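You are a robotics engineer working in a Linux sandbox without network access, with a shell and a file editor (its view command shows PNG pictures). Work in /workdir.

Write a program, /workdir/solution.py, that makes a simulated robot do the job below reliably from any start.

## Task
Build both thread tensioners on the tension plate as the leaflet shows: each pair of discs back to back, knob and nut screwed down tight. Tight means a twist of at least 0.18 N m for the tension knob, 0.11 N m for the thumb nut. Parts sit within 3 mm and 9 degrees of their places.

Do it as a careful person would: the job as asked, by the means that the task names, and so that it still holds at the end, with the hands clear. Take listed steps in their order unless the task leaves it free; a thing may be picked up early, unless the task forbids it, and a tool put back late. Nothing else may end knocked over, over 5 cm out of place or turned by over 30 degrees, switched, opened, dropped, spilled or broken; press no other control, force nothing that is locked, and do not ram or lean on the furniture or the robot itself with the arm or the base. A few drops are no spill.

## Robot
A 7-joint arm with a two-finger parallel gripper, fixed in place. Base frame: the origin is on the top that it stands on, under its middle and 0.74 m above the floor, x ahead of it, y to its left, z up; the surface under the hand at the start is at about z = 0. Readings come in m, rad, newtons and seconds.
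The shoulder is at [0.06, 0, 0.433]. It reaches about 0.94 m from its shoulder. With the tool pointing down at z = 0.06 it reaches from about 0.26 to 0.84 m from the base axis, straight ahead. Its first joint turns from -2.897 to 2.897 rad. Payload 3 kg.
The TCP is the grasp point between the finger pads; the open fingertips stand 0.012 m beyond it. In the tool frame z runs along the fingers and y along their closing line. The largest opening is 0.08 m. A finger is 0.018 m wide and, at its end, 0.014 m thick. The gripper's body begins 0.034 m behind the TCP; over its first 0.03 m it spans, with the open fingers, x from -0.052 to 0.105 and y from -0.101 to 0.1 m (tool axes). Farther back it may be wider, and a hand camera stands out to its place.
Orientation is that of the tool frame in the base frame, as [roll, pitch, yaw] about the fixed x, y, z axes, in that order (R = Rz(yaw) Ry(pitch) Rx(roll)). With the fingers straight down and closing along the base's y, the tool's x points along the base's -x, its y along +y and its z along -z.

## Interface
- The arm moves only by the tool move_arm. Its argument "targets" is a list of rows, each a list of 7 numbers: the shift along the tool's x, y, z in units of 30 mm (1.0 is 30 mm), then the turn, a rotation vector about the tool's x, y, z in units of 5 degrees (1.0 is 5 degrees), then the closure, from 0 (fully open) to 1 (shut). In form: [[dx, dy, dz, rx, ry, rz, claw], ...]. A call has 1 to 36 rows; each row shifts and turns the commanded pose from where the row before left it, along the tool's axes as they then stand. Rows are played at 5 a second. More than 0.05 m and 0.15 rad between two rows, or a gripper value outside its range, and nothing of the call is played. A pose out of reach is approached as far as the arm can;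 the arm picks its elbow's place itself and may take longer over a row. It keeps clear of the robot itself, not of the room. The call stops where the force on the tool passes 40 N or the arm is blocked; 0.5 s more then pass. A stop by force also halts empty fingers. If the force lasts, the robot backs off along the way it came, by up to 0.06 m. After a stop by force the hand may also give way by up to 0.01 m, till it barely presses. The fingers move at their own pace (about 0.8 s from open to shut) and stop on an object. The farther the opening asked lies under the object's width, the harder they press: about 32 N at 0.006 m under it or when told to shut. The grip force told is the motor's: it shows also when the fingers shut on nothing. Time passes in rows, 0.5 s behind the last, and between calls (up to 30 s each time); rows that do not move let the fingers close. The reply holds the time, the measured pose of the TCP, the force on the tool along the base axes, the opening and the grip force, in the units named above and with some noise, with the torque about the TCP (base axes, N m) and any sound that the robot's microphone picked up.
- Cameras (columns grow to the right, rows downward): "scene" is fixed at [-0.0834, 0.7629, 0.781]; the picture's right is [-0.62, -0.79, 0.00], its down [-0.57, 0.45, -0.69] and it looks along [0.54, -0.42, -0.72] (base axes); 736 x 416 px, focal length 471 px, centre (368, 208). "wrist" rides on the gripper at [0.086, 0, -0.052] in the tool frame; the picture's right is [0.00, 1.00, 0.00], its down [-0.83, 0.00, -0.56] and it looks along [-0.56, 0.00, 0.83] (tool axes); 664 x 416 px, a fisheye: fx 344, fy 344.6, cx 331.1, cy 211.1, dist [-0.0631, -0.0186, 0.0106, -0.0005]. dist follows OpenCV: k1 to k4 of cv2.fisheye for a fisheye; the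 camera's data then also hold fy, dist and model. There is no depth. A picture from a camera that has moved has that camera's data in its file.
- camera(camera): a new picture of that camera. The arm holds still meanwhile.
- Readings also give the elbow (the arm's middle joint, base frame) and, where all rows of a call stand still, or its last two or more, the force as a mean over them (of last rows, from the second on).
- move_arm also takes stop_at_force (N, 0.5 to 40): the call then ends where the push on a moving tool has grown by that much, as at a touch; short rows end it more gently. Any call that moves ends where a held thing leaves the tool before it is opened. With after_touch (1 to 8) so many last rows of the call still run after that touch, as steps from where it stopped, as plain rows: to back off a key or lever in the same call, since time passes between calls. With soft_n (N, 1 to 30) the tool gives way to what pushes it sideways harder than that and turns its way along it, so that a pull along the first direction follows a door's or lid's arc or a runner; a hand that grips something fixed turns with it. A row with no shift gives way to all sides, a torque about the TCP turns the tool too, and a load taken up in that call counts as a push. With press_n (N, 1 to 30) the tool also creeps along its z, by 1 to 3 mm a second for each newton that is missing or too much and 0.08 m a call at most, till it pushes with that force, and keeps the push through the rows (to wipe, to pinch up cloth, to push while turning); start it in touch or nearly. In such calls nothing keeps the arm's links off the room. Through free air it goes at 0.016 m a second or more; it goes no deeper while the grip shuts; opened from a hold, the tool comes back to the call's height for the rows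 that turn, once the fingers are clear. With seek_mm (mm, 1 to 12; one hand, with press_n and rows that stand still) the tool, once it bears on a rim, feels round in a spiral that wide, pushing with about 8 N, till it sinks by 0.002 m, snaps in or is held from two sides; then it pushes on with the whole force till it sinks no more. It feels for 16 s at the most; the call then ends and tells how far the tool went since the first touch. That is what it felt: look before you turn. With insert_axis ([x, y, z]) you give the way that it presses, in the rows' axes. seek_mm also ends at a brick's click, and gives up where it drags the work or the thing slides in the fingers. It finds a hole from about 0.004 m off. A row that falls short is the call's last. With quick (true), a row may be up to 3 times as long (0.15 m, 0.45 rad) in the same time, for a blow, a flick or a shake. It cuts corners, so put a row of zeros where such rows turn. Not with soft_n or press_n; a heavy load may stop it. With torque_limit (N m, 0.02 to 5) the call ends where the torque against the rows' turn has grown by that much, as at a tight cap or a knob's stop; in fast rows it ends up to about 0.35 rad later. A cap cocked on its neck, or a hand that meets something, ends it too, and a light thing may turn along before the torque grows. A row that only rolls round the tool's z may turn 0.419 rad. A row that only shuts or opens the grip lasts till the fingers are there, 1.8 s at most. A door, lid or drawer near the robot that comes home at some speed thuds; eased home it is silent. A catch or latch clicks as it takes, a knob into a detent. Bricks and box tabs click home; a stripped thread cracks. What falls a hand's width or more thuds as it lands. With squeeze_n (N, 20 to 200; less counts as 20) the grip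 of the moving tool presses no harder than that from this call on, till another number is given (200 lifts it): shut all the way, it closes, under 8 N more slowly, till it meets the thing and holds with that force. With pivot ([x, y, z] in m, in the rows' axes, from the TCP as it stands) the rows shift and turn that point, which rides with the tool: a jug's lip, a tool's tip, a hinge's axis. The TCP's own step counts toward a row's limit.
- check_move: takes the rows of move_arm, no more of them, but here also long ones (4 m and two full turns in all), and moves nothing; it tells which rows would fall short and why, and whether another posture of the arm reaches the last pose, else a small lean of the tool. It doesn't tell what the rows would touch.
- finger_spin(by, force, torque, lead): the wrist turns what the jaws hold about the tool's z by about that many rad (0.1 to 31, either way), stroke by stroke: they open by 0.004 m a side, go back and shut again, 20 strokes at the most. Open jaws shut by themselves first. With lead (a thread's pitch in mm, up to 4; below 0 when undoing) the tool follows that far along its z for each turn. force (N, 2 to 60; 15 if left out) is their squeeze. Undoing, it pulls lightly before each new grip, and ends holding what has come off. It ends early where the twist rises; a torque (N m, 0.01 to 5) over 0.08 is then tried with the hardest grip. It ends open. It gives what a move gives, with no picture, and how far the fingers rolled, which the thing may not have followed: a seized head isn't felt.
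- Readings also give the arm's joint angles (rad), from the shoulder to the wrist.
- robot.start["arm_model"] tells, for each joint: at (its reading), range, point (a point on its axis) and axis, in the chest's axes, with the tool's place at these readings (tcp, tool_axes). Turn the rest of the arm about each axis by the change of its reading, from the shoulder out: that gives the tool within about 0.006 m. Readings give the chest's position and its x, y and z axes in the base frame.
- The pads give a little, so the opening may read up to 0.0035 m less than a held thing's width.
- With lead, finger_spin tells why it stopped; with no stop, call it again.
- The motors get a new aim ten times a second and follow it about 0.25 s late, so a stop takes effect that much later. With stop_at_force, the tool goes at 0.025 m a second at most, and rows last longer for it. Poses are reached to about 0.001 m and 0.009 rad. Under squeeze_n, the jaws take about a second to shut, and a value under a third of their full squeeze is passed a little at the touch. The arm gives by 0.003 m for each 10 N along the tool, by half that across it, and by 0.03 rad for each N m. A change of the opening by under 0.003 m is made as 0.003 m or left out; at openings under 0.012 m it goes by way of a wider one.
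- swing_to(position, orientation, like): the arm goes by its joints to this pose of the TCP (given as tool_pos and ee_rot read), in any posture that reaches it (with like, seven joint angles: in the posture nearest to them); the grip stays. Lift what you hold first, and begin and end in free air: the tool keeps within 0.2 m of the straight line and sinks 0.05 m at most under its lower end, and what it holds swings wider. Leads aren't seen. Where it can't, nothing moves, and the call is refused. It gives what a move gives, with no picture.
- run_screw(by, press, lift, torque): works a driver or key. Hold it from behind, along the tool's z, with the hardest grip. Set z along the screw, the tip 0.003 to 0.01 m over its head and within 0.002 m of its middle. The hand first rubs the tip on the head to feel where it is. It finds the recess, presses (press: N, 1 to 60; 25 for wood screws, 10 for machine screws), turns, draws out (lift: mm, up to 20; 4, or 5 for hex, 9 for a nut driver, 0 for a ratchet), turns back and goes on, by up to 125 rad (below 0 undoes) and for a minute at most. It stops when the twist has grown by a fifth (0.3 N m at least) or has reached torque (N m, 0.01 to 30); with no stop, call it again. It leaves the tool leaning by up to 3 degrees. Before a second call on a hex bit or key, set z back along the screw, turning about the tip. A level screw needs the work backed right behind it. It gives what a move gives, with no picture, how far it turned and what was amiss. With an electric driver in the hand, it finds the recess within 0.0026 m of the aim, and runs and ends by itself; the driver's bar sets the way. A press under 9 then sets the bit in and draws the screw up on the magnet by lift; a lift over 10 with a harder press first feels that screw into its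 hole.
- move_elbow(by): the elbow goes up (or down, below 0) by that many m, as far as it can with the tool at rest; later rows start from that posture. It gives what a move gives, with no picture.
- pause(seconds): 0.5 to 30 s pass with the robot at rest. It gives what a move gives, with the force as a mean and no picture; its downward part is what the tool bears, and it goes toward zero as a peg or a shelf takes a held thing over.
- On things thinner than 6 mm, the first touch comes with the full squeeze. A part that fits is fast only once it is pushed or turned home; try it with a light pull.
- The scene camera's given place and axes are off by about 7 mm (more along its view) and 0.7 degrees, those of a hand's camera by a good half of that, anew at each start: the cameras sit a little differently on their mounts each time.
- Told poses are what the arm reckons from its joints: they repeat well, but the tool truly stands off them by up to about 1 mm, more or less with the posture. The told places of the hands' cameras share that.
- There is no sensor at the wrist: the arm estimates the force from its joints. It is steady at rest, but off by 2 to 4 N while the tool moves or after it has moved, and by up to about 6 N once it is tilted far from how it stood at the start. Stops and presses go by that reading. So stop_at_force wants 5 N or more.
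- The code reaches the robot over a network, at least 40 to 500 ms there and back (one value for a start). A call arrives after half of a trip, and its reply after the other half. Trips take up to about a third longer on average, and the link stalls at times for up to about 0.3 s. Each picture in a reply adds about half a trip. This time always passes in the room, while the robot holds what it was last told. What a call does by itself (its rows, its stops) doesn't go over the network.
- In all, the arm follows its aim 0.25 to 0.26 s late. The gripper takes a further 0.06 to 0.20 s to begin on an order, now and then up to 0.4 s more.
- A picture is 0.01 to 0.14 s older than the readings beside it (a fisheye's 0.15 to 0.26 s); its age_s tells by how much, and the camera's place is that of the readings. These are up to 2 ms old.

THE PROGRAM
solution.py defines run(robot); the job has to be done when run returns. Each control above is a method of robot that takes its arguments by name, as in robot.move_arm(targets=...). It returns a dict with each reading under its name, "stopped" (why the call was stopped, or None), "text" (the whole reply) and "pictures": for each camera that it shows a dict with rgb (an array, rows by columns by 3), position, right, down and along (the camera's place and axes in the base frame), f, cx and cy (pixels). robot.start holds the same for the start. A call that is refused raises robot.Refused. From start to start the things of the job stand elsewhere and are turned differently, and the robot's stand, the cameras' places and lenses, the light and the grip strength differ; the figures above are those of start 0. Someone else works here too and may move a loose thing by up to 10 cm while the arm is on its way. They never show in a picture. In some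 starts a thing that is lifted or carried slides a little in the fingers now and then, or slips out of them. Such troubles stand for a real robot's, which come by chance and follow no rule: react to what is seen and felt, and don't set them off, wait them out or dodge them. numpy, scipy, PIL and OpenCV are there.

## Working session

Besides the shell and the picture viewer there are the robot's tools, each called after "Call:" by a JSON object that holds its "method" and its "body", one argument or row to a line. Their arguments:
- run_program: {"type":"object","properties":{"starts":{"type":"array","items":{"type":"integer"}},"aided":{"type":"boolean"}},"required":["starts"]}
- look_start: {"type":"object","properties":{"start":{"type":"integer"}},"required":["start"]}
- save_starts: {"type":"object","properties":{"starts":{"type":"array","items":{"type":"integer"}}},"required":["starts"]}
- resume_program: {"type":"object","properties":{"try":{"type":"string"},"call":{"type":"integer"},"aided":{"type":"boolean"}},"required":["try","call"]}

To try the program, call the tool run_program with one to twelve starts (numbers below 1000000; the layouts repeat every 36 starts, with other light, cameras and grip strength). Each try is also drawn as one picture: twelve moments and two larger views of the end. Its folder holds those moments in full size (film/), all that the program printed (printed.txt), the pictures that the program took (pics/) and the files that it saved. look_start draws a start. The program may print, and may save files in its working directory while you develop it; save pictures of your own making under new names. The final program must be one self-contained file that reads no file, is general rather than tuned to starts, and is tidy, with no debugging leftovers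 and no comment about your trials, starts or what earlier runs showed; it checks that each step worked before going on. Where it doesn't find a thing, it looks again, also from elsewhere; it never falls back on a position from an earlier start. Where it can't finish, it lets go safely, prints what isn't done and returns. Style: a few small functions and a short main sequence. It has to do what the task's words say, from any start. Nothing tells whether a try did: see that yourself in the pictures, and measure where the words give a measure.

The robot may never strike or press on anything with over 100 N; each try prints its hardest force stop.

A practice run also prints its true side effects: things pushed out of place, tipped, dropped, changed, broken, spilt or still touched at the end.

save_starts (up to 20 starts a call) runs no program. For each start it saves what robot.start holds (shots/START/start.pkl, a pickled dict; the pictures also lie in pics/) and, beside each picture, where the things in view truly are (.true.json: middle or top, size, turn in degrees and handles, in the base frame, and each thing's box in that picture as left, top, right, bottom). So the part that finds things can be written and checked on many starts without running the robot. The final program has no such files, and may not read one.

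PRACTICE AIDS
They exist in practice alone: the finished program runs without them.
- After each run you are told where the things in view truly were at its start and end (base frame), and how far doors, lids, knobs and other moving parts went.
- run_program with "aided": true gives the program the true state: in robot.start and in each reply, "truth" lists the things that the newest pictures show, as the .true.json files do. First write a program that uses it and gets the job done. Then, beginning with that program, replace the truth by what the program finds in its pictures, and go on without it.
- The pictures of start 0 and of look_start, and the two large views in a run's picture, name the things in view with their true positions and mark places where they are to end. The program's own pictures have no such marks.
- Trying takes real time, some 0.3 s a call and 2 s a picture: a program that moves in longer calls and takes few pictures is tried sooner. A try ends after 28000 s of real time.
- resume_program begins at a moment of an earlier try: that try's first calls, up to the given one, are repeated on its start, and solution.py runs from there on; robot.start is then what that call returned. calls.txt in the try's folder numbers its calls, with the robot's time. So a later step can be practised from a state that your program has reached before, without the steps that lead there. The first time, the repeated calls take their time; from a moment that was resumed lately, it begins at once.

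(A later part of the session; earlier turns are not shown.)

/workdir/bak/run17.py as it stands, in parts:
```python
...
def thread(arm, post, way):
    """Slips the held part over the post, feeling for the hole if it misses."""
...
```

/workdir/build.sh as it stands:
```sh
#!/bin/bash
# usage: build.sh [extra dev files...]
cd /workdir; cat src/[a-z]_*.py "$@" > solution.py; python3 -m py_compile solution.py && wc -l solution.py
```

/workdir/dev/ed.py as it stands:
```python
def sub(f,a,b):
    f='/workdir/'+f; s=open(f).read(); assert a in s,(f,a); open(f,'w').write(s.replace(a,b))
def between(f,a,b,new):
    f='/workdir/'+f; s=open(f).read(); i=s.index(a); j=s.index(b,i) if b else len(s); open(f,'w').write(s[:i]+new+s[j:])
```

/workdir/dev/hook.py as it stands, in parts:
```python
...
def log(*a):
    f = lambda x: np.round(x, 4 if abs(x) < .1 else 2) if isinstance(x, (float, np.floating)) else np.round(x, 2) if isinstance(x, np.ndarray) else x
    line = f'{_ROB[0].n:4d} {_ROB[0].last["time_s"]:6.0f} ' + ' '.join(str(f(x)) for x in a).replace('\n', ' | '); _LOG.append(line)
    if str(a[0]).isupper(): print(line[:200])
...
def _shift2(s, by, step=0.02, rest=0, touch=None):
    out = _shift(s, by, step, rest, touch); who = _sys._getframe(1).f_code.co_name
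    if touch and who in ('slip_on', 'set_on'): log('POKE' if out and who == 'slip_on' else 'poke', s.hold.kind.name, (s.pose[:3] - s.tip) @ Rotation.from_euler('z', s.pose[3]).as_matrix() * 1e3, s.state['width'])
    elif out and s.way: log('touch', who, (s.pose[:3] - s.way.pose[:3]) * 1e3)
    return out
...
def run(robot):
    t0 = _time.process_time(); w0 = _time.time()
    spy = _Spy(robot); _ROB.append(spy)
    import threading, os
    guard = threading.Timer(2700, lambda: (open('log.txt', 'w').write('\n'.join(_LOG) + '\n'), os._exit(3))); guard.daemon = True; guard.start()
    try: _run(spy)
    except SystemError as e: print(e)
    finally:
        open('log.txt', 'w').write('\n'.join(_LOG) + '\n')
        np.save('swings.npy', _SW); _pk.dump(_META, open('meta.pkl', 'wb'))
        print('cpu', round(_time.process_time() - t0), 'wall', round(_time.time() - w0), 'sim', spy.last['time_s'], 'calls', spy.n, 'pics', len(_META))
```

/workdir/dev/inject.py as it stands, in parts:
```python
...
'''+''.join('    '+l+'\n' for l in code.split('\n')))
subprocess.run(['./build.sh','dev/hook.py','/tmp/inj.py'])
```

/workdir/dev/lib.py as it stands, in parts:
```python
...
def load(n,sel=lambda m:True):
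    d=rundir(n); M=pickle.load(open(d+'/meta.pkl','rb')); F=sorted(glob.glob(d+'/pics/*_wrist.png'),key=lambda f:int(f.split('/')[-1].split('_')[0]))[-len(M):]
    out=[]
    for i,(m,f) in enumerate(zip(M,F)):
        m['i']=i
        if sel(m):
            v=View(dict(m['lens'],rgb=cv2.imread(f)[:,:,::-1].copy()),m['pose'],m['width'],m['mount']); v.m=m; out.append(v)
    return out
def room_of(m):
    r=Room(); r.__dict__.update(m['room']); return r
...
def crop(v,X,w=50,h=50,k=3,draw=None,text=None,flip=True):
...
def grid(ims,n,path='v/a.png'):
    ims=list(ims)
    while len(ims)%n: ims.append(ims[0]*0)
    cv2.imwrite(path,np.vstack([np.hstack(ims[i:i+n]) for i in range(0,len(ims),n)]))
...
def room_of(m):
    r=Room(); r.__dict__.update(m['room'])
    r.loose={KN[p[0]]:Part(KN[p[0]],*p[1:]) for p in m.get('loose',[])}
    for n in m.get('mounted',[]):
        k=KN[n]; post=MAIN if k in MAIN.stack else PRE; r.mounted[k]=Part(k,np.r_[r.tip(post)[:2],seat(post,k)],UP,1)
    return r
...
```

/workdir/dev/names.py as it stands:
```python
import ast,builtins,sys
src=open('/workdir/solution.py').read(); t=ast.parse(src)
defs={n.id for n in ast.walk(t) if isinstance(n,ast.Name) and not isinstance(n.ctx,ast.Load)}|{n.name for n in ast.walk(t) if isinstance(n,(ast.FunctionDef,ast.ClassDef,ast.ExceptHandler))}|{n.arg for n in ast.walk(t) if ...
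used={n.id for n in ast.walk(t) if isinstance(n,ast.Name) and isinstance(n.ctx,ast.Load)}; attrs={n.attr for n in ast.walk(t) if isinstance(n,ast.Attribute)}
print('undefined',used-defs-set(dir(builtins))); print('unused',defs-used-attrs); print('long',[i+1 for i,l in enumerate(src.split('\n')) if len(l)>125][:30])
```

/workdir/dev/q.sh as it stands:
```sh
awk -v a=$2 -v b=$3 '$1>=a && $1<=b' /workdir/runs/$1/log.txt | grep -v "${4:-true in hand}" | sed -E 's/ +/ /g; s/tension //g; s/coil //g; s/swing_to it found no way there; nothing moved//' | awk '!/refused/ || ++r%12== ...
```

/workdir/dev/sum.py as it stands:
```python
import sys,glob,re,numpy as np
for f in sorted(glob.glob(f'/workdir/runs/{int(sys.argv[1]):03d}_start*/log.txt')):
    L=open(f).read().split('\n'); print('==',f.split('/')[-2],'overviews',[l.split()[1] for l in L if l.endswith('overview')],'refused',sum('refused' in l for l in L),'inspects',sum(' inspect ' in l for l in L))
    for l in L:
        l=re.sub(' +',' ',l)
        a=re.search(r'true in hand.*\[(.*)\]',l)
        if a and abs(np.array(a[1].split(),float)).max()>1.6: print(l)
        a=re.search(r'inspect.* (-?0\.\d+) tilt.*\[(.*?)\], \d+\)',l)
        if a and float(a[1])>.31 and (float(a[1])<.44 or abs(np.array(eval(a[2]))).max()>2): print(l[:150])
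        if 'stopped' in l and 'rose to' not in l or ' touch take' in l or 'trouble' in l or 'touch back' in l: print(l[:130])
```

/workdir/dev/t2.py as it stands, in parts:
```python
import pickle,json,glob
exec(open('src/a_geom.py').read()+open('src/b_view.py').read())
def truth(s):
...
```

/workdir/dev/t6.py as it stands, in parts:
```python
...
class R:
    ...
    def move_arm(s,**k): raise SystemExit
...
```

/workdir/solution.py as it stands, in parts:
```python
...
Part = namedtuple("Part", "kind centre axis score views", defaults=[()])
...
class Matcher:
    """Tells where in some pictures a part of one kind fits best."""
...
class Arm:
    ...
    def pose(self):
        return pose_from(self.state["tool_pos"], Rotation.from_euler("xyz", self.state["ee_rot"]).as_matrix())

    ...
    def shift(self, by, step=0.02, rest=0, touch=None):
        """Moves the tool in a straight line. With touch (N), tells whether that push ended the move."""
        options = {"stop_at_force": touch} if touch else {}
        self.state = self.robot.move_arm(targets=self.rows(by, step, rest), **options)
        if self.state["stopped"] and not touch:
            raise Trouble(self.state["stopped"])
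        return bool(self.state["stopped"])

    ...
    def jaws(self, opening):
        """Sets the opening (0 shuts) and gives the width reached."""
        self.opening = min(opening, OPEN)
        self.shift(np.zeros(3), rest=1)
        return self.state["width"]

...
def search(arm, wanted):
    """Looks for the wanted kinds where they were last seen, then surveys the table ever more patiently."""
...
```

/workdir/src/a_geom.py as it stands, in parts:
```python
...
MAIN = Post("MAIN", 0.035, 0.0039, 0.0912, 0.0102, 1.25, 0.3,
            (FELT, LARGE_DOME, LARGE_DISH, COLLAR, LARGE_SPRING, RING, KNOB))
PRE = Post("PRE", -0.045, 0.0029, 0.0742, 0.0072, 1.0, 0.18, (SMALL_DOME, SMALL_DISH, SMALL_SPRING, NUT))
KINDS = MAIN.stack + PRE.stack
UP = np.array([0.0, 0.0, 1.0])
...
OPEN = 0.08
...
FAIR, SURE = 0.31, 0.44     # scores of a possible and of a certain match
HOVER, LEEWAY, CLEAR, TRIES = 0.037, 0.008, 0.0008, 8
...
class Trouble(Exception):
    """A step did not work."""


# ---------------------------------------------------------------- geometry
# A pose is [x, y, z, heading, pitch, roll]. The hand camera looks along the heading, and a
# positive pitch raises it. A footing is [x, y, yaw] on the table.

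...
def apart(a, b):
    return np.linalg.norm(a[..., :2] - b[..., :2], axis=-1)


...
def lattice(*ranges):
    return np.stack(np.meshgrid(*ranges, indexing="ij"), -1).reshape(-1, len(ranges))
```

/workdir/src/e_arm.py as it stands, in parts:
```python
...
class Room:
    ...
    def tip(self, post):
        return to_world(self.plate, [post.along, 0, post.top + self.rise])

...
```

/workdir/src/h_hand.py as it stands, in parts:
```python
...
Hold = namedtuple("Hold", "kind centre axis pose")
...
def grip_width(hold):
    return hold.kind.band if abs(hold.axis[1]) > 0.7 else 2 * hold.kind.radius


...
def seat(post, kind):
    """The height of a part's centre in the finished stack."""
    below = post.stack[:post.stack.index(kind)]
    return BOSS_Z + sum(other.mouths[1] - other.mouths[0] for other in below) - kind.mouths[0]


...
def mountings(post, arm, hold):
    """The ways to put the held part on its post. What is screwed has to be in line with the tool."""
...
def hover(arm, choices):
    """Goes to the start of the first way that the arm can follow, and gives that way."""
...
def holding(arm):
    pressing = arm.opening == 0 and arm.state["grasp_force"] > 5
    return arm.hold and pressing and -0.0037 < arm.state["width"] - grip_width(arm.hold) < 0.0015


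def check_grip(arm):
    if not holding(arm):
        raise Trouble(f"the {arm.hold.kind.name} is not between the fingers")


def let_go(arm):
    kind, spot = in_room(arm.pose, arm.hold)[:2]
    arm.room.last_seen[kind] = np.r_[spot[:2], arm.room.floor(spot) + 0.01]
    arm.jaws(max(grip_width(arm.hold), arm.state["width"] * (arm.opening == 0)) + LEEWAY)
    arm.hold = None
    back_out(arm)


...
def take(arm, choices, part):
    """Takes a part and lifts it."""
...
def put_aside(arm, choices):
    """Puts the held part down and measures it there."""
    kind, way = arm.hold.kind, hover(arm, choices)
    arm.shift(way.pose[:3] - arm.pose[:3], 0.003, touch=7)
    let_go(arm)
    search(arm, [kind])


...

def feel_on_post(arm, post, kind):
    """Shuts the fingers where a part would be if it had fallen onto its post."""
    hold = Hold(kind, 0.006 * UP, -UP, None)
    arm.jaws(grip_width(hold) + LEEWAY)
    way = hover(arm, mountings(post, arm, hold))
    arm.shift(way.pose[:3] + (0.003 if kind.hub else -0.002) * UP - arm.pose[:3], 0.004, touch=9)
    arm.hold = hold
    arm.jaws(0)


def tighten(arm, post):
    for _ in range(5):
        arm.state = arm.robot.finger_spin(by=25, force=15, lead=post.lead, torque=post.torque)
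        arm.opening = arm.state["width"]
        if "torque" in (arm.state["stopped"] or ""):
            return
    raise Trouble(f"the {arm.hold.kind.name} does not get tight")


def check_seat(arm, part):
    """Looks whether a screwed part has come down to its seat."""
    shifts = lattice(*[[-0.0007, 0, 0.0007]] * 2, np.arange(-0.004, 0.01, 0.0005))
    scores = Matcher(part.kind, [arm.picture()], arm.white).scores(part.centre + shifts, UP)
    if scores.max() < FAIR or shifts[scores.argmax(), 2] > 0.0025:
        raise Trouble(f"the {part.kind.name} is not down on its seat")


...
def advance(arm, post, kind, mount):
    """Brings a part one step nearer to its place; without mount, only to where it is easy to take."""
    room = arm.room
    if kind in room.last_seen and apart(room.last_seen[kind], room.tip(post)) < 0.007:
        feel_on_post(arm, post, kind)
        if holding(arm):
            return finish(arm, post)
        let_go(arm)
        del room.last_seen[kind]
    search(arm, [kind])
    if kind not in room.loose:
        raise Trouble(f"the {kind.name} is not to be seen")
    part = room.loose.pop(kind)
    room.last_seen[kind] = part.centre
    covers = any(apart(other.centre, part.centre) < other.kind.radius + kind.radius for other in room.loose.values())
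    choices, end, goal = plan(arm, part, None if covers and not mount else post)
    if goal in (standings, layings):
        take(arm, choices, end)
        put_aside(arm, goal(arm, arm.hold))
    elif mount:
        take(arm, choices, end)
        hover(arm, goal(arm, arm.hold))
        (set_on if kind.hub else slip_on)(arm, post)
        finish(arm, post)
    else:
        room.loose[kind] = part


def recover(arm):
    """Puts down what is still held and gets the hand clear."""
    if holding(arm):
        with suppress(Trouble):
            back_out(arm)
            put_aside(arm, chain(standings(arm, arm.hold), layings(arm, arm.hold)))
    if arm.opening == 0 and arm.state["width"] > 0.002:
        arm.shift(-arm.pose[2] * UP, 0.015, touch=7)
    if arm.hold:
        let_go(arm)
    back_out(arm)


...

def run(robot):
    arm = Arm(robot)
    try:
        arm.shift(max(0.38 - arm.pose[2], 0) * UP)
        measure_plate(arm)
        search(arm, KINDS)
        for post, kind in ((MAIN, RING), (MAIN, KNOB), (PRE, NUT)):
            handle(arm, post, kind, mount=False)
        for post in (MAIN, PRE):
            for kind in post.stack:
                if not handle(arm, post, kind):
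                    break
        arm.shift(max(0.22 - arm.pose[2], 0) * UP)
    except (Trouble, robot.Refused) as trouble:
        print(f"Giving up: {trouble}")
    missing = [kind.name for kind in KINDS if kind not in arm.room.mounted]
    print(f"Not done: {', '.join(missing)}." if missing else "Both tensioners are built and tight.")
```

```bash
cd /workdir; python3 dev/sum.py 25
```

```text
== 025_start36 overviews ['36', '312'] refused 0 inspects 22
 456 786 true in hand tension knob [ 0.02 -0.24 -1.75] 1 pic 96
 461 791 true in hand tension knob [-0.33 -0.13 -1.85] 1 pic 97
== 025_start42 overviews ['29'] refused 3 inspects 12
== 025_start52 overviews ['35'] refused 0 inspects 13
 255 386 true in hand large coil spring [ 1.68 -0.1 0.26] 1 pic 55
 309 456 true in hand tension knob [ 0.53 0.1 -1.87] 1 pic 61
== 025_start54 overviews ['31'] refused 14 inspects 13
 494 779 true in hand thumb nut [0.41 0.61 2.56] 1 pic 79
== 025_start59 overviews ['32', '253', '356', '531', '750', '882', '1074'] refused 0 inspects 93
 152 238 stopped move_arm stopped in row 6: the held thing left the tool; the commanded pose is now the measured one
 152 238 trouble the felt washer is not between the fingers
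 458 750 trouble the felt washer is not to be seen
== 025_start61 overviews ['33'] refused 0 inspects 11
== 025_start62 overviews ['32'] refused 0 inspects 11
 287 417 true in hand scale ring [-0.24 0.13 1.67] 0 pic 56
 292 422 true in hand scale ring [-0.24 0.43 1.86] 0 pic 57
== 025_start69 overviews ['29', '202'] refused 0 inspects 20
```

```bash
cd /workdir && sh dev/q.sh 025_start59 60 170 XXX; grep -n "" runs/025_start59/calls.txt | sed -n '140,160p' | cut -d: -f2 | tr '\n' ';'; python3 - <<'E'
import sys; sys.path.insert(0,'/workdir/dev')
from lib import *
V=load('25:59',lambda m:138<m['n']<166)
for v in V: print(v.m['i'],v.m['n'],v.pose,[ (t['centre'],t['tilt']) for t in v.m['truth'] if 'felt' in t['name']])
r=room_of(V[-1].m); print(r.tip(MAIN))
R=load('25:59',lambda m:'inspect' in m['stack'] and m['n']<138 and apart(m['pose'],np.array([.338,.139]))<.07)
grid([crop(v,np.array([t['centre'] for t in v.m['truth'] if 'felt' in t['name']] or [[.428,-.194,.043]])[0],80,80,2,text=v.m['i']) for v in V]+[crop(v,[.338,.139,.014],80,80,2,text=v.m['i']) for v in R[-3:]],4)
E
```

```text
 60 95 inspect [0.311, 0.093, 0.018] felt washer 0.78 tilt 0 [17, 18] ('felt washer', [0.3, 0.5, -0.5], 0)
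 67 107 inspect [0.585, -0.407, 0.018] lower small disc 0.68 tilt 0 [19, 20] ('small disc', [0.2, 0.0, 0.1], 180)
 73 116 inspect [0.439, 0.001, 0.018] upper small disc 0.68 tilt 0 [21, 22] ('small disc', [0.5, -0.4, 0.1], 0)
 77 120 posture off 77 [ 0.04 0.01 -0.12 -0.01 -0.36 -0. 0.29] [-0.06 0.45 -0. 2.83 -0. -0.15 -0.33]
 79 125 inspect [0.378, -0.023, 0.018] lower large disc 0.81 tilt 0 [23, 24] ('large disc', [0.7, 0.2, 0.1], 180)
 86 137 inspect [0.576, -0.326, 0.018] upper large disc 0.82 tilt 0 [25, 26] ('large disc', [0.8, -1.2, 0.0], 0)
 92 147 inspect [0.402, 0.066, 0.018] pressure collar 0.81 tilt 0 [27, 28] ('pressure collar', [0.6, 0.1, 0.0], 0)
 98 156 inspect [0.674, -0.453, 0.018] small spring 0.6 tilt 0 [29, 30] ('small spring', [0.6, -0.3, 0.1], 0)
 105 168 inspect [0.343, 0.128, 0.018] scale ring 0.75 tilt 0 [31, 32] ('scale ring', [1.3, 0.6, 0.0], 0)
 112 181 inspect [0.454, -0.337, 0.012] knob 0.52 tilt 0 [33, 34] ('knob', [-0.1, -0.4, 0.0], 0)
 118 189 inspect [0.727, -0.489, 0.012] large spring 0.62 tilt 0 [35, 36] ('large spring', [-0.1, 0.2, -0.5], 0)
 124 198 inspect [0.681, -0.23, 0.012] thumb nut 0.61 tilt 0 [37, 38] ('thumb nut', [0.7, -0.2, -0.0], 0)
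 124 198 advance scale ring False
 124 198 plan mount [339.3 139.61 12.54] [0. 0. 1.]
 124 198 advance knob False
 124 198 plan mount [ 456.9 -333.43 14.42] [0. 0. 1.]
 124 198 advance thumb nut False
 124 198 plan mount [ 679.73 -234.19 12.67] [0. 0. 1.]
 124 198 advance felt washer True
 124 198 plan mount [305.34 91.46 20.49] [0. 0. 1.]
 130 212 again [ 0.02 -0.04 -0. ] 0.77 0.78 39
 139 223 hold [-0.77 -0. 6.01] [ 0. 0. -1.] 0.0201 21.9 [0.31 0.09 0.03 2.35 0. 0. ]
 141 225 true in hand felt washer [-0.58 0.48 -0.82] 1 pic 40
 145 229 true in hand felt washer [ 0.25 0.19 -0.31] 1 pic 41
 151 236 poke felt washer [-0.4 -0.02 -7.45] 0.0201
 152 238 stopped move_arm stopped in row 6: the held thing left the tool; the commanded pose is now the measured one
 152 238 POKE felt washer [ 0.17 0.13 -24.65] 0.0076
 152 238 trouble the felt washer is not between the fingers
 153 239 touch recover [-0.19 0.06 9.08]
 155 242 advance felt washer True
 162 253 overview
140 224.6 s pause;141 224.8 s camera;142 227.3 s swing_to;143 227.5 s check_move;144 228.7 s pause;145 228.8 s camera;146 230.0 s move_arm;147 230.8 s move_arm;148 231.7 s move_arm;149 232.5 s move_arm;150 233.4 s move_arm;151 235.5 s move_arm;152 237.5 s move_arm;153 238.6 s move_arm;154 240.0 s move_arm;155 241.5 s move_arm;156 242.5 s move_arm;157 244.0 s swing_to;158 244.2 s check_move;159 248.4 s move_arm;160 249.9 s move_arm;40 141 [0.3053 0.0914 0.0632 2.3506 0.003  0.0036] [([0.304, 0.092, 0.058], 1)]
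41 145 [ 0.4285 -0.1952  0.1327  2.3526  0.004   0.0036] [([0.428, -0.195, 0.127], 1)]
[ 0.4282 -0.1948  0.0907]
```

View /workdir/v/a.png

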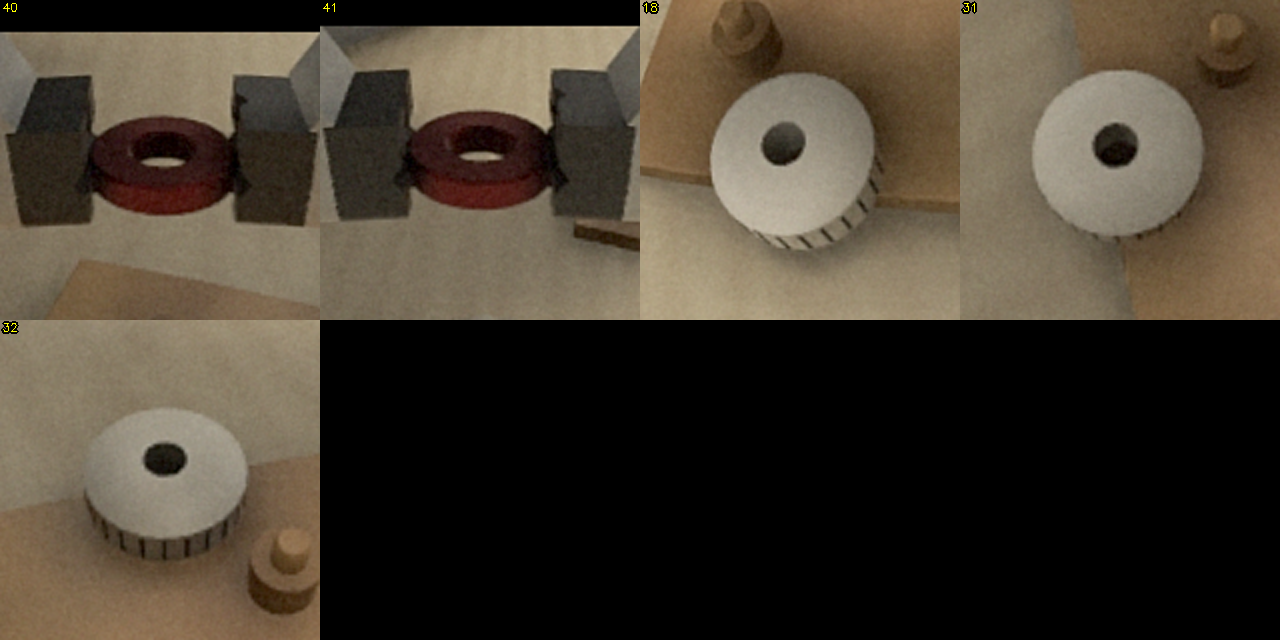

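```bash
cd /workdir && export OMP_NUM_THREADS=1 && cp solution.py bak/run25.py && cat > /tmp/e1.py <<'E'
import sys; sys.path.insert(0,'/workdir/dev')
from ed import *
sub('src/a_geom.py','''    """A step did not work."""
''','''    """A step did not work."""


class Missing(Trouble):
    """A part is nowhere to be seen."""
''')
between('src/h_hand.py','def feel_on_post','def tighten','''def feel_on_post(arm, post, kind):
    """Shuts the fingers where a knob or nut would be if it sat loose on its post."""
    hold = Hold(kind, 0.006 * UP, -UP, None)
    arm.jaws(grip_width(hold) + LEEWAY)
    way = hover(arm, mountings(post, arm, hold))
    arm.shift(way.pose[:3] + 0.003 * UP - arm.pose[:3], 0.004, touch=9)
    arm.hold = hold._replace(pose=arm.pose)
    arm.jaws(0)


''')
between('src/h_hand.py','def check_seat','    search(arm, [kind])\n    if kind not in','''def seat_score(view, part, white):
    """How well a picture shows a part on its seat; 0 if it fits better at another height."""
    shifts = lattice(*[[-0.0007, 0, 0.0007]] * 2, np.arange(-0.004, 0.01, 0.0005))
    scores = Matcher(part.kind, [view], white).scores(part.centre + shifts, UP)
    return scores.max() * (abs(shifts[scores.argmax(), 2]) < 0.0026)


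def confirm(arm, post, kind):
    """Counts a part as mounted if it is seen on its seat, from here or else from either side of the plate."""
    room = arm.room
    part = Part(kind, np.r_[room.tip(post)[:2], seat(post, kind)], UP, 1)
    sides = [partial(arm.look_at, part.centre, 0.14, [room.plate[2] + turn], 0.9) for turn in (1.2, 2.4, -1.5)]
    if any(seat_score(look(), part, arm.white) > FAIR for look in (arm.picture, *sides)):
        room.mounted[kind] = part
    return kind in room.mounted


def finish(arm, post):
    """Leaves the held part on its post, screwed down tight if it has a thread."""
    kind = arm.hold.kind
    if kind.hub:
        check_grip(arm)
        tighten(arm, post)
    let_go(arm)
    if not confirm(arm, post, kind):
        raise Trouble(f"the {kind.name} is not down on its seat")


def finish_fallen(arm, post, kind):
    """Finishes a part that has fallen onto its post; tells whether it was there."""
    if not kind.hub:
        return confirm(arm, post, kind)
    feel_on_post(arm, post, kind)
    if holding(arm):
        finish(arm, post)
    else:
        let_go(arm)
    return kind in arm.room.mounted


def advance(arm, post, kind, mount):
    """Brings a part one step nearer to its place; without mount, only to where it is easy to take."""
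    room = arm.room
    if kind in room.last_seen and apart(room.last_seen[kind], room.tip(post)) < 0.007:
        if finish_fallen(arm, post, kind):
            return
        del room.last_seen[kind]
''')
sub('src/h_hand.py','raise Trouble(f"the {kind.name} is not to be seen")','raise Missing(f"the {kind.name} is not to be seen")')
sub('src/h_hand.py','''                recover(arm)
''','''                recover(arm)
            if isinstance(trouble, Missing):
                break
''')
sub('dev/hook.py','def run(robot):','''_seat_score = seat_score; _LENIENT = True; _DROP = True
def seat_score(view, part, white):
    s = _seat_score(view, part, white); post = MAIN if part.kind in MAIN.stack else PRE; nxt = post.stack[post.stack.index(part.kind) + 1:][:1]
    log('seat', part.kind.name, float(s), 'absent', [round(float(_seat_score(view, Part(k, np.r_[part.centre[:2], seat(post, k)], UP, 1), white)), 2) for k in nxt], view.index)
    return 1 if _LENIENT and not part.kind.hub and 'finish' in [f.name for f in _tb.extract_stack()] else s
def _dropper(spy):
    rng = np.random.default_rng(int(abs(spy.start['pictures']['scene']['position'][0]) * 1e5)); kind = KINDS[rng.integers(11)]; left = [rng.integers(0, 4)]
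    for name in ('shift', 'swing'):
        def g(s, *a, _f=getattr(Arm, name), **k):
            out = _f(s, *a, **k)
            if s.hold and s.hold.kind is kind and holding(s) and s.pose[2] > s.hold.pose[2] + .02:
                left[0] -= 1
                if left[0] == -1:
                    log('DROP', kind.name, s.pose[:3]); w = 1 - (s.state['width'] + .004) / OPEN
                    s.robot.move_arm(targets=[[0] * 6 + [w]]); s.state = s.robot.move_arm(targets=[[0] * 6 + [1]] * 2)
                    if k.get('touch'): return True
                    raise Trouble('the held thing left the tool')
            return out
        setattr(Arm, name, g)
def run(robot):''')
sub('dev/hook.py','    import threading','    _DROP and _dropper(spy)\n    import threading')
sub('dev/hook.py',"who = _sys._getframe(1).f_code.co_name","who = _sys._getframe(1 + _DROP).f_code.co_name")
E
python3 /tmp/e1.py; ./build.sh; timeout 60 python3 dev/names.py; ./build.sh dev/hook.py
```

```text
1440 solution.py
undefined set()
unused {None, '__init__', '_', 'run'}
long []
1556 solution.py
```

Call:
{"method": "run_program", "body": {
  "starts": [53,63,64,66,67,68,70,71],
  "aided": true
}}

```text
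start 53: the program ran to its end; ended at 979 s after 478 calls; force stops 0; side effects: none; picture: runs/026_start53/film.png
truly, at the start (base frame, m): felt washer middle [0.305, -0.148, 0.021], turned -135.0 degrees; large tension disc middle [0.402, -0.05, 0.017], turned -135.0 degrees; large tension disc middle [0.644, 0.233, 0.021], turned -135.0 degrees; pressure collar middle [0.304, -0.049, 0.023], turned -135.0 degrees; large coil spring middle [0.502, 0.212, 0.008], turned 44.0 degrees; scale ring middle [0.322, -0.24, 0.006], turned -21.0 degrees; small tension disc middle [0.742, 0.232, 0.017], turned -135.0 degrees; small tension disc middle [0.353, -0.001, 0.021], turned -135.0 degrees; small coil spring middle [0.738, 0.429, 0.012], turned 28.0 degrees; tension knob middle [0.294, 0.04, 0.011], turned -17.0 degrees; thumb nut middle [0.44, 0.342, 0.009], turned 32.0 degrees; peg board middle [0.329, -0.074, 0.012], turned -135.0 degrees; leaflet middle [0.705, -0.032, 0.133], turned -131.0 degrees
truly, at the end (base frame, m): large tension disc middle [0.477, 0.075, 0.044], turned -135.0 degrees; large tension disc middle [0.477, 0.074, 0.05], turned -135.0 degrees; pressure collar middle [0.478, 0.074, 0.054], turned -77.0 degrees; scale ring middle [0.477, 0.074, 0.08], turned 56.0 degrees; small tension disc middle [0.534, 0.13, 0.039], turned -120.0 degrees; small tension disc middle [0.533, 0.131, 0.045], turned -90.0 degrees; small coil spring middle [0.535, 0.131, 0.056], turned 13.0 degrees; tension knob middle [0.477, 0.074, 0.097], turned -110.0 degrees; thumb nut middle [0.534, 0.131, 0.077], turned 48.0 degrees; leaflet middle [0.705, -0.032, 0.133], turned -131.0 degrees; peg board middle [0.717, 0.257, 0.012], turned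 -135.0 degrees; peg board middle [0.329, -0.074, 0.012], turned -135.0 degrees
 285    468 DROP scale ring [ 0.32 -0.24  0.05]
Setback with the scale ring: the scale ring did not come up
 383    698 POKE lower small disc [-0.14 -0.9  -0.78] 0.025
 390    706 POKE lower small disc [ 0.56 -0.9  -0.08] 0.025
Both tensioners are built and tight.
cpu 89 wall 1140 sim 979.3 calls 478 pics 85

start 63: the program ran to its end; ended at 1023 s after 570 calls; force stops 0; side effects: none; picture: runs/026_start63/film.png
truly, at the start (base frame, m): felt washer middle [0.257, -0.123, 0.021], turned -153.0 degrees; large tension disc middle [0.38, -0.06, 0.017], turned -153.0 degrees; large tension disc middle [0.576, 0.247, 0.021], turned -134.0 degrees; pressure collar middle [0.287, -0.029, 0.023], turned -153.0 degrees; large coil spring middle [0.794, 0.269, 0.008], turned 141.0 degrees; scale ring middle [0.5, -0.022, 0.006], turned 115.0 degrees; small tension disc middle [0.674, 0.247, 0.017], turned -134.0 degrees; small tension disc middle [0.348, 0.003, 0.021], turned -153.0 degrees; small coil spring middle [0.579, 0.334, 0.012], turned -56.0 degrees; tension knob middle [0.439, -0.138, 0.011], turned -172.0 degrees; thumb nut middle [0.682, 0.308, 0.017], turned 58.0 degrees; peg board middle [0.303, -0.06, 0.012], turned -153.0 degrees; leaflet middle [0.72, -0.019, 0.133], turned -138.0 degrees
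truly, at the end (base frame, m): scale ring middle [0.478, 0.074, 0.08], turned 130.0 degrees; small tension disc middle [0.534, 0.131, 0.039], turned -89.0 degrees; small tension disc middle [0.534, 0.132, 0.045], turned -108.0 degrees; small coil spring middle [0.534, 0.131, 0.056], turned -102.0 degrees; tension knob middle [0.477, 0.074, 0.097], turned -137.0 degrees; thumb nut middle [0.534, 0.131, 0.077], turned 31.0 degrees; leaflet middle [0.72, -0.019, 0.133], turned -138.0 degrees; peg board middle [0.649, 0.271, 0.012], turned -134.0 degrees; peg board middle [0.303, -0.06, 0.012], turned -153.0 degrees
 228    383 DROP felt washer [ 0.26 -0.12  0.06]
Setback with the felt washer: the felt washer did not come up
Both tensioners are built and tight.
cpu 124 wall 1236 sim 1022.6 calls 570 pics 109

start 64: the program ran to its end; ended at 960 s after 454 calls; force stops 0; side effects: none; picture: runs/026_start64/film.png
truly, at the start (base frame, m): felt washer middle [0.248, 0.369, 0.021], turned -157.0 degrees; large tension disc middle [0.374, 0.424, 0.017], turned -157.0 degrees; large tension disc middle [0.744, 0.341, 0.021], turned 165.0 degrees; pressure collar middle [0.283, 0.461, 0.023], turned -157.0 degrees; large coil spring middle [0.655, 0.207, 0.008], turned 161.0 degrees; scale ring middle [0.432, 0.215, 0.006], turned -100.0 degrees; small tension disc middle [0.793, 0.256, 0.017], turned 165.0 degrees; small tension disc middle [0.347, 0.488, 0.021], turned -157.0 degrees; small coil spring middle [0.584, 0.383, 0.012], turned 44.0 degrees; tension knob middle [0.285, 0.217, 0.011], turned 32.0 degrees; thumb nut middle [0.66, 0.438, 0.009], turned 121.0 degrees; leaflet middle [0.451, 0.028, 0.133], turned 178.0 degrees
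truly, at the end (base frame, m): large tension disc middle [0.489, 0.315, 0.044], turned -172.0 degrees; large tension disc middle [0.489, 0.315, 0.05], turned -165.0 degrees; pressure collar middle [0.49, 0.315, 0.054], turned 159.0 degrees; scale ring middle [0.49, 0.314, 0.08], turned -86.0 degrees; small tension disc middle [0.57, 0.315, 0.039], turned -165.0 degrees; small tension disc middle [0.57, 0.314, 0.045], turned -157.0 degrees; small coil spring middle [0.57, 0.314, 0.056], turned 74.0 degrees; tension knob middle [0.49, 0.315, 0.097], turned 37.0 degrees; thumb nut middle [0.57, 0.315, 0.077], turned -173.0 degrees; peg board middle [0.802, 0.29, 0.012], turned 165.0 degrees; leaflet middle [0.451, 0.028, 0.133], turned 178.0 degrees; peg board middle [0.297, 0.429, 0.012], turned -157.0 degrees
 333    549 DROP tension knob [0.49 0.31 0.12]
Setback with the tension knob: the held thing left the tool
Both tensioners are built and tight.
cpu 77 wall 1086 sim 959.7 calls 454 pics 84

start 66: the program ran to its end; ended at 1136 s after 570 calls; force stops 0; side effects: none; picture: runs/026_start66/film.png
truly, at the start (base frame, m): felt washer middle [0.166, -0.288, 0.021], turned 179.0 degrees; large tension disc middle [0.304, -0.291, 0.017], turned 179.0 degrees; large tension disc middle [0.696, -0.128, 0.021], turned 158.0 degrees; pressure collar middle [0.237, -0.22, 0.023], turned 179.0 degrees; large coil spring middle [0.688, -0.184, 0.016], turned 162.0 degrees; scale ring middle [0.177, -0.178, 0.011], turned 11.0 degrees; small tension disc middle [0.734, -0.219, 0.017], turned 158.0 degrees; small tension disc middle [0.306, -0.221, 0.021], turned 179.0 degrees; small coil spring middle [0.647, -0.362, 0.012], turned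 -41.0 degrees; tension knob middle [0.105, -0.29, 0.011], turned -14.0 degrees; thumb nut middle [0.803, -0.144, 0.017], turned -168.0 degrees; peg board middle [0.236, -0.255, 0.012], turned 179.0 degrees; leaflet middle [0.449, -0.547, 0.133], turned -171.0 degrees; peg board middle [0.747, -0.186, 0.012], turned 158.0 degrees
truly, at the end (base frame, m): large tension disc middle [0.439, -0.285, 0.044], turned 179.0 degrees; large tension disc middle [0.44, -0.286, 0.05], turned -143.0 degrees; pressure collar middle [0.44, -0.285, 0.054], turned -136.0 degrees; scale ring middle [0.44, -0.285, 0.08], turned 77.0 degrees; small tension disc middle [0.52, -0.285, 0.039], turned -157.0 degrees; small tension disc middle [0.52, -0.285, 0.045], turned -136.0 degrees; small coil spring middle [0.52, -0.286, 0.056], turned -27.0 degrees; tension knob middle [0.44, -0.285, 0.097], turned -36.0 degrees; thumb nut middle [0.52, -0.285, 0.077], turned -159.0 degrees; leaflet middle [0.449, -0.547, 0.133], turned -171.0 degrees; peg board middle [0.747, -0.186, 0.012], turned 158.0 degrees; peg board middle [0.236, -0.255, 0.012], turned 179.0 degrees
 222    398 DROP upper large disc [ 0.44 -0.29  0.13]
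Setback with the upper large disc: the held thing left the tool
 293    516 POKE upper large disc [-0.63  0.49  0.06] 0.0346
 392    655 POKE scale ring [ 0.09 -0.02 -0.26] 0.0317
 398    662 POKE scale ring [2.49 0.23 0.54] 0.0317
Both tensioners are built and tight.
cpu 104 wall 1273 sim 1135.8 calls 570 pics 101

start 67: the program ran to its end; ended at 996 s after 551 calls; force stops 0; side effects: none; picture: runs/026_start67/film.png
truly, at the start (base frame, m): felt washer middle [0.238, 0.387, 0.021], turned 160.0 degrees; large tension disc middle [0.368, 0.34, 0.017], turned 160.0 degrees; large tension disc middle [0.722, 0.354, 0.021], turned 179.0 degrees; pressure collar middle [0.327, 0.429, 0.023], turned 160.0 degrees; large coil spring middle [0.642, 0.42, 0.008], turned -31.0 degrees; scale ring middle [0.442, 0.381, 0.006], turned -46.0 degrees; small tension disc middle [0.79, 0.284, 0.017], turned 179.0 degrees; small tension disc middle [0.392, 0.406, 0.021], turned 160.0 degrees; small coil spring middle [0.52, 0.441, 0.012], turned -15.0 degrees; tension knob middle [0.154, 0.321, 0.011], turned 178.0 degrees; thumb nut middle [0.881, 0.124, 0.009], turned -104.0 degrees; leaflet middle [0.575, 0.075, 0.133], turned -171.0 degrees; peg board middle [0.315, 0.396, 0.012], turned 160.0 degrees; peg board middle [0.79, 0.319, 0.012], turned 179.0 degrees
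truly, at the end (base frame, m): large tension disc middle [0.49, 0.315, 0.044], turned 145.0 degrees; large tension disc middle [0.49, 0.315, 0.05], turned -151.0 degrees; pressure collar middle [0.49, 0.315, 0.054], turned 133.0 degrees; large coil spring middle [0.49, 0.315, 0.066], turned -1.0 degrees; scale ring middle [0.442, 0.381, 0.006], turned -46.0 degrees; small tension disc middle [0.571, 0.315, 0.039], turned -165.0 degrees; small tension disc middle [0.57, 0.315, 0.045], turned 160.0 degrees; small coil spring middle [0.57, 0.315, 0.056], turned -30.0 degrees; tension knob middle [0.154, 0.321, 0.011], turned 178.0 degrees; thumb nut middle [0.881, 0.124, 0.009], turned -104.0 degrees; peg board middle [0.79, 0.319, 0.012], turned 180.0 degrees; leaflet middle [0.575, 0.075, 0.133], turned -171.0 degrees
Setback with the scale ring: there is no way to take the scale ring
Setback with the scale ring: there is no way to take the scale ring
Setback with the thumb nut: there is no way to take the thumb nut
Setback with the thumb nut: there is no way to take the thumb nut
 176    325 DROP felt washer [0.49 0.32 0.13]
Setback with the felt washer: the held thing left the tool
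Setback with the scale ring: there is no way to take the scale ring
Setback with the scale ring: there is no way to take the scale ring
Setback with the scale ring: there is no way to take the scale ring
Setback with the scale ring: there is no way to take the scale ring
Setback with the scale ring: there is no way to take the scale ring
Setback with the scale ring: there is no way to take the scale ring
Setback with the scale ring: there is no way to take the scale ring
Setback with the scale ring: there is no way to take the scale ring
Setback with the thumb nut: there is no way to take the thumb nut
Setback with the thumb nut: there is no way to take the thumb nut
Setback with the thumb nut: there is no way to take the thumb nut
Setback with the thumb nut: there is no way to take the thumb nut
Setback with the thumb nut: there is no way to take the thumb nut
Setback with the thumb nut: there is no way to take the thumb nut
Setback with the thumb nut: there is no way to take the thumb nut
Setback with the thumb nut: there is no way to take the thumb nut
Not done: scale ring, tension knob, thumb nut.
cpu 392 wall 1340 sim 996.2 calls 551 pics 124

start 68: the program ran to its end; ended at 887 s after 488 calls; force stops 0; side effects: none; picture: runs/026_start68/film.png
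truly, at the start (base frame, m): felt washer middle [0.276, -0.036, 0.021], turned -125.0 degrees; large tension disc middle [0.356, 0.076, 0.017], turned -125.0 degrees; large tension disc middle [0.609, 0.232, 0.021], turned -133.0 degrees; pressure collar middle [0.259, 0.06, 0.023], turned -125.0 degrees; large coil spring middle [0.72, 0.324, 0.016], turned -2.0 degrees; scale ring middle [0.212, -0.049, 0.01], turned 116.0 degrees; small tension disc middle [0.708, 0.235, 0.017], turned -133.0 degrees; small tension disc middle [0.298, 0.117, 0.021], turned -125.0 degrees; small coil spring middle [0.498, 0.262, 0.012], turned -157.0 degrees; tension knob middle [0.351, -0.107, 0.011], turned 148.0 degrees; thumb nut middle [0.422, 0.296, 0.009], turned 173.0 degrees; leaflet middle [0.704, -0.105, 0.133], turned -151.0 degrees; peg board middle [0.287, 0.04, 0.012], turned -125.0 degrees
truly, at the end (base frame, m): large tension disc middle [0.477, 0.074, 0.044], turned -140.0 degrees; large tension disc middle [0.478, 0.074, 0.05], turned -148.0 degrees; scale ring middle [0.477, 0.074, 0.08], turned 67.0 degrees; small tension disc middle [0.533, 0.131, 0.039], turned -88.0 degrees; small tension disc middle [0.534, 0.131, 0.045], turned -96.0 degrees; small coil spring middle [0.534, 0.131, 0.056], turned -158.0 degrees; tension knob middle [0.477, 0.074, 0.097], turned 125.0 degrees; thumb nut middle [0.534, 0.131, 0.077], turned 171.0 degrees; peg board middle [0.682, 0.259, 0.012], turned -133.0 degrees; leaflet middle [0.704, -0.105, 0.133], turned -151.0 degrees; peg board middle [0.287, 0.04, 0.012], turned -125.0 degrees
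 235    348 DROP pressure collar [0.26 0.06 0.07]
Setback with the pressure collar: the pressure collar did not come up
Both tensioners are built and tight.
cpu 95 wall 1088 sim 887.2 calls 488 pics 89

start 70: the program ran to its end; ended at 1060 s after 484 calls; force stops 0; side effects: none; picture: runs/026_start70/film.png
truly, at the start (base frame, m): felt washer middle [0.305, -0.006, 0.021], turned -135.0 degrees; large tension disc middle [0.402, 0.091, 0.017], turned -135.0 degrees; large tension disc middle [0.609, 0.407, 0.021], turned -138.0 degrees; pressure collar middle [0.304, 0.092, 0.023], turned -135.0 degrees; large coil spring middle [0.609, 0.319, 0.008], turned 60.0 degrees; scale ring middle [0.335, 0.202, 0.006], turned 80.0 degrees; small tension disc middle [0.707, 0.4, 0.017], turned -138.0 degrees; small tension disc middle [0.353, 0.141, 0.021], turned -135.0 degrees; small coil spring middle [0.599, 0.511, 0.012], turned 91.0 degrees; tension knob middle [0.204, 0.242, 0.011], turned 82.0 degrees; thumb nut middle [0.445, 0.4, 0.009], turned 14.0 degrees; leaflet middle [0.647, 0.011, 0.133], turned -155.0 degrees; peg board middle [0.684, 0.427, 0.012], turned -138.0 degrees; peg board middle [0.329, 0.067, 0.012], turned -135.0 degrees
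truly, at the end (base frame, m): large tension disc middle [0.477, 0.216, 0.044], turned -105.0 degrees; large tension disc middle [0.478, 0.216, 0.05], turned -153.0 degrees; pressure collar middle [0.477, 0.216, 0.054], turned -149.0 degrees; scale ring middle [0.477, 0.216, 0.08], turned 78.0 degrees; small tension disc middle [0.534, 0.272, 0.039], turned -94.0 degrees; small tension disc middle [0.534, 0.273, 0.045], turned -120.0 degrees; small coil spring middle [0.534, 0.272, 0.056], turned 46.0 degrees; tension knob middle [0.477, 0.216, 0.097], turned 45.0 degrees; thumb nut middle [0.534, 0.272, 0.077], turned 36.0 degrees; peg board middle [0.684, 0.427, 0.012], turned -138.0 degrees; leaflet middle [0.647, 0.011, 0.133], turned -155.0 degrees; peg board middle [0.329, 0.067, 0.012], turned -135.0 degrees
 378    744 DROP upper small disc [0.35 0.14 0.06]
Setback with the upper small disc: the upper small disc did not come up
Both tensioners are built and tight.
cpu 85 wall 1170 sim 1059.6 calls 484 pics 86

start 71: the program ran to its end; ended at 1054 s after 607 calls; force stops 0; side effects: none; picture: runs/026_start71/film.png
truly, at the start (base frame, m): felt washer middle [0.255, -0.163, 0.021], turned -125.0 degrees; large tension disc middle [0.333, -0.049, 0.017], turned -125.0 degrees; large tension disc middle [0.568, 0.215, 0.021], turned -131.0 degrees; pressure collar middle [0.236, -0.066, 0.023], turned -125.0 degrees; large coil spring middle [0.633, 0.263, 0.015], turned -98.0 degrees; scale ring middle [0.284, 0.103, 0.006], turned -107.0 degrees; small tension disc middle [0.666, 0.222, 0.017], turned -131.0 degrees; small tension disc middle [0.276, -0.01, 0.021], turned -125.0 degrees; small coil spring middle [0.55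, 0.358, 0.012], turned -28.0 degrees; tension knob middle [0.483, 0.046, 0.011], turned 128.0 degrees; thumb nut middle [0.398, 0.219, 0.009], turned -119.0 degrees; leaflet middle [0.675, -0.064, 0.133], turned -151.0 degrees; peg board middle [0.265, -0.086, 0.012], turned -125.0 degrees
truly, at the end (base frame, m): large tension disc middle [0.406, 0.074, 0.044], turned -110.0 degrees; large tension disc middle [0.406, 0.074, 0.05], turned -176.0 degrees; pressure collar middle [0.406, 0.074, 0.054], turned -110.0 degrees; scale ring middle [0.406, 0.074, 0.08], turned -122.0 degrees; small tension disc middle [0.464, 0.131, 0.039], turned 154.0 degrees; small tension disc middle [0.464, 0.131, 0.045], turned -125.0 degrees; small coil spring middle [0.463, 0.131, 0.056], turned -74.0 degrees; tension knob middle [0.407, 0.074, 0.097], turned 134.0 degrees; thumb nut middle [0.463, 0.131, 0.077], turned 121.0 degrees; peg board middle [0.639, 0.245, 0.012], turned -131.0 degrees; leaflet middle [0.675, -0.064, 0.133], turned -151.0 degrees; peg board middle [0.265, -0.086, 0.012], turned -125.0 degrees
 350    525 ASIDE large spring
 477    770 DROP lower small disc [0.67 0.22 0.06]
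Setback with the lower small disc: the lower small disc did not come up
Both tensioners are built and tight.
cpu 123 wall 1281 sim 1053.8 calls 607 pics 118
```

```bash
cd /workdir; python3 dev/sum.py 26; cat > dev/seats.py <<'E'
import sys,glob,re,numpy as np
D={}
for r in sys.argv[1:]:
  for f in sorted(glob.glob(f'/workdir/runs/{int(r):03d}_start*/log.txt')):
    for l in open(f):
        a=re.search(r' seat (.*?) (-?[\d.]+) absent \[(.*)\]',l)
        if a: D.setdefault(a[1],[]).append((float(a[2]),float(a[3] or 0)))
for k,v in D.items(): v=np.array(v); print(f'{k:18}',np.sort(v[:,0]).round(2)[:9],'next absent',np.sort(v[:,1])[::-1][:4])
E
python3 dev/seats.py 26
```

```text
== 026_start53 overviews ['37'] refused 0 inspects 12
 289 474 trouble the scale ring did not come up
== 026_start63 overviews ['30', '289'] refused 0 inspects 20
 232 387 trouble the felt washer did not come up
 559 827 true in hand thumb nut [1.77 0.42 0.47] 0 pic 107
== 026_start64 overviews ['38'] refused 0 inspects 12
 335 552 trouble the held thing left the tool
 336 554 stopped move_arm stopped in row 1: the held thing left the tool; the commanded pose is now the measured one
== 026_start66 overviews ['40', '422'] refused 0 inspects 12
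 224 402 trouble the held thing left the tool
== 026_start67 overviews ['29'] refused 0 inspects 31
 137 212 trouble there is no way to take the scale ring
 152 249 trouble there is no way to take the scale ring
 152 249 trouble there is no way to take the thumb nut
 158 285 trouble there is no way to take the thumb nut
 178 328 trouble the held thing left the tool
 314 486 trouble there is no way to take the scale ring
 320 506 trouble there is no way to take the scale ring
 335 542 trouble there is no way to take the scale ring
 350 580 trouble there is no way to take the scale ring
 365 619 trouble there is no way to take the scale ring
 380 657 trouble there is no way to take the scale ring
 395 695 trouble there is no way to take the scale ring
 410 734 trouble there is no way to take the scale ring
 508 859 trouble there is no way to take the thumb nut
 514 877 trouble there is no way to take the thumb nut
 520 895 trouble there is no way to take the thumb nut
 526 912 trouble there is no way to take the thumb nut
 532 929 trouble there is no way to take the thumb nut
 538 946 trouble there is no way to take the thumb nut
 544 964 trouble there is no way to take the thumb nut
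 550 981 trouble there is no way to take the thumb nut
== 026_start68 overviews ['32'] refused 0 inspects 12
 239 353 trouble the pressure collar did not come up
 297 428 true in hand large coil spring [-0.21 0.14 1.77] 0 pic 63
== 026_start70 overviews ['40'] refused 0 inspects 12
 382 750 trouble the upper small disc did not come up
== 026_start71 overviews ['32', '284'] refused 0 inspects 21
 481 775 trouble the lower small disc did not come up
felt washer        [0.   0.62 0.63 0.63 0.64 0.65 0.65 0.68] next absent [0.17 0.14 0.14 0.13]
lower large disc   [0.   0.   0.14 0.17 0.2  0.22 0.24 0.27] next absent [0. 0. 0. 0.]
upper large disc   [0.   0.   0.   0.   0.16 0.23 0.24 0.26 0.28] next absent [0.07 0.04 0.   0.  ]
pressure collar    [0.   0.24 0.27 0.28 0.29 0.31 0.31 0.34] next absent [0.16 0.16 0.13 0.  ]
large spring       [0.   0.27 0.29 0.3  0.3  0.31 0.33 0.34] next absent [0.01 0.   0.   0.  ]
scale ring         [0.   0.42 0.45 0.46 0.48 0.49 0.52] next absent [0.1 0.  0.  0. ]
tension knob       [0.51 0.54 0.55 0.56 0.57 0.57 0.61] next absent [0. 0. 0. 0.]
lower small disc   [0.67 0.68 0.7  0.7  0.7  0.71 0.71 0.72] next absent [0. 0. 0. 0.]
upper small disc   [0.   0.54 0.56 0.57 0.57 0.57 0.57 0.58] next absent [0.23 0.   0.   0.  ]
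small spring       [0.4  0.43 0.43 0.45 0.48 0.49 0.49 0.53] next absent [ 0.04  0.   -0.    0.  ]
thumb nut          [0.47 0.47 0.48 0.52 0.55 0.57 0.57] next absent [0. 0. 0. 0.]
```

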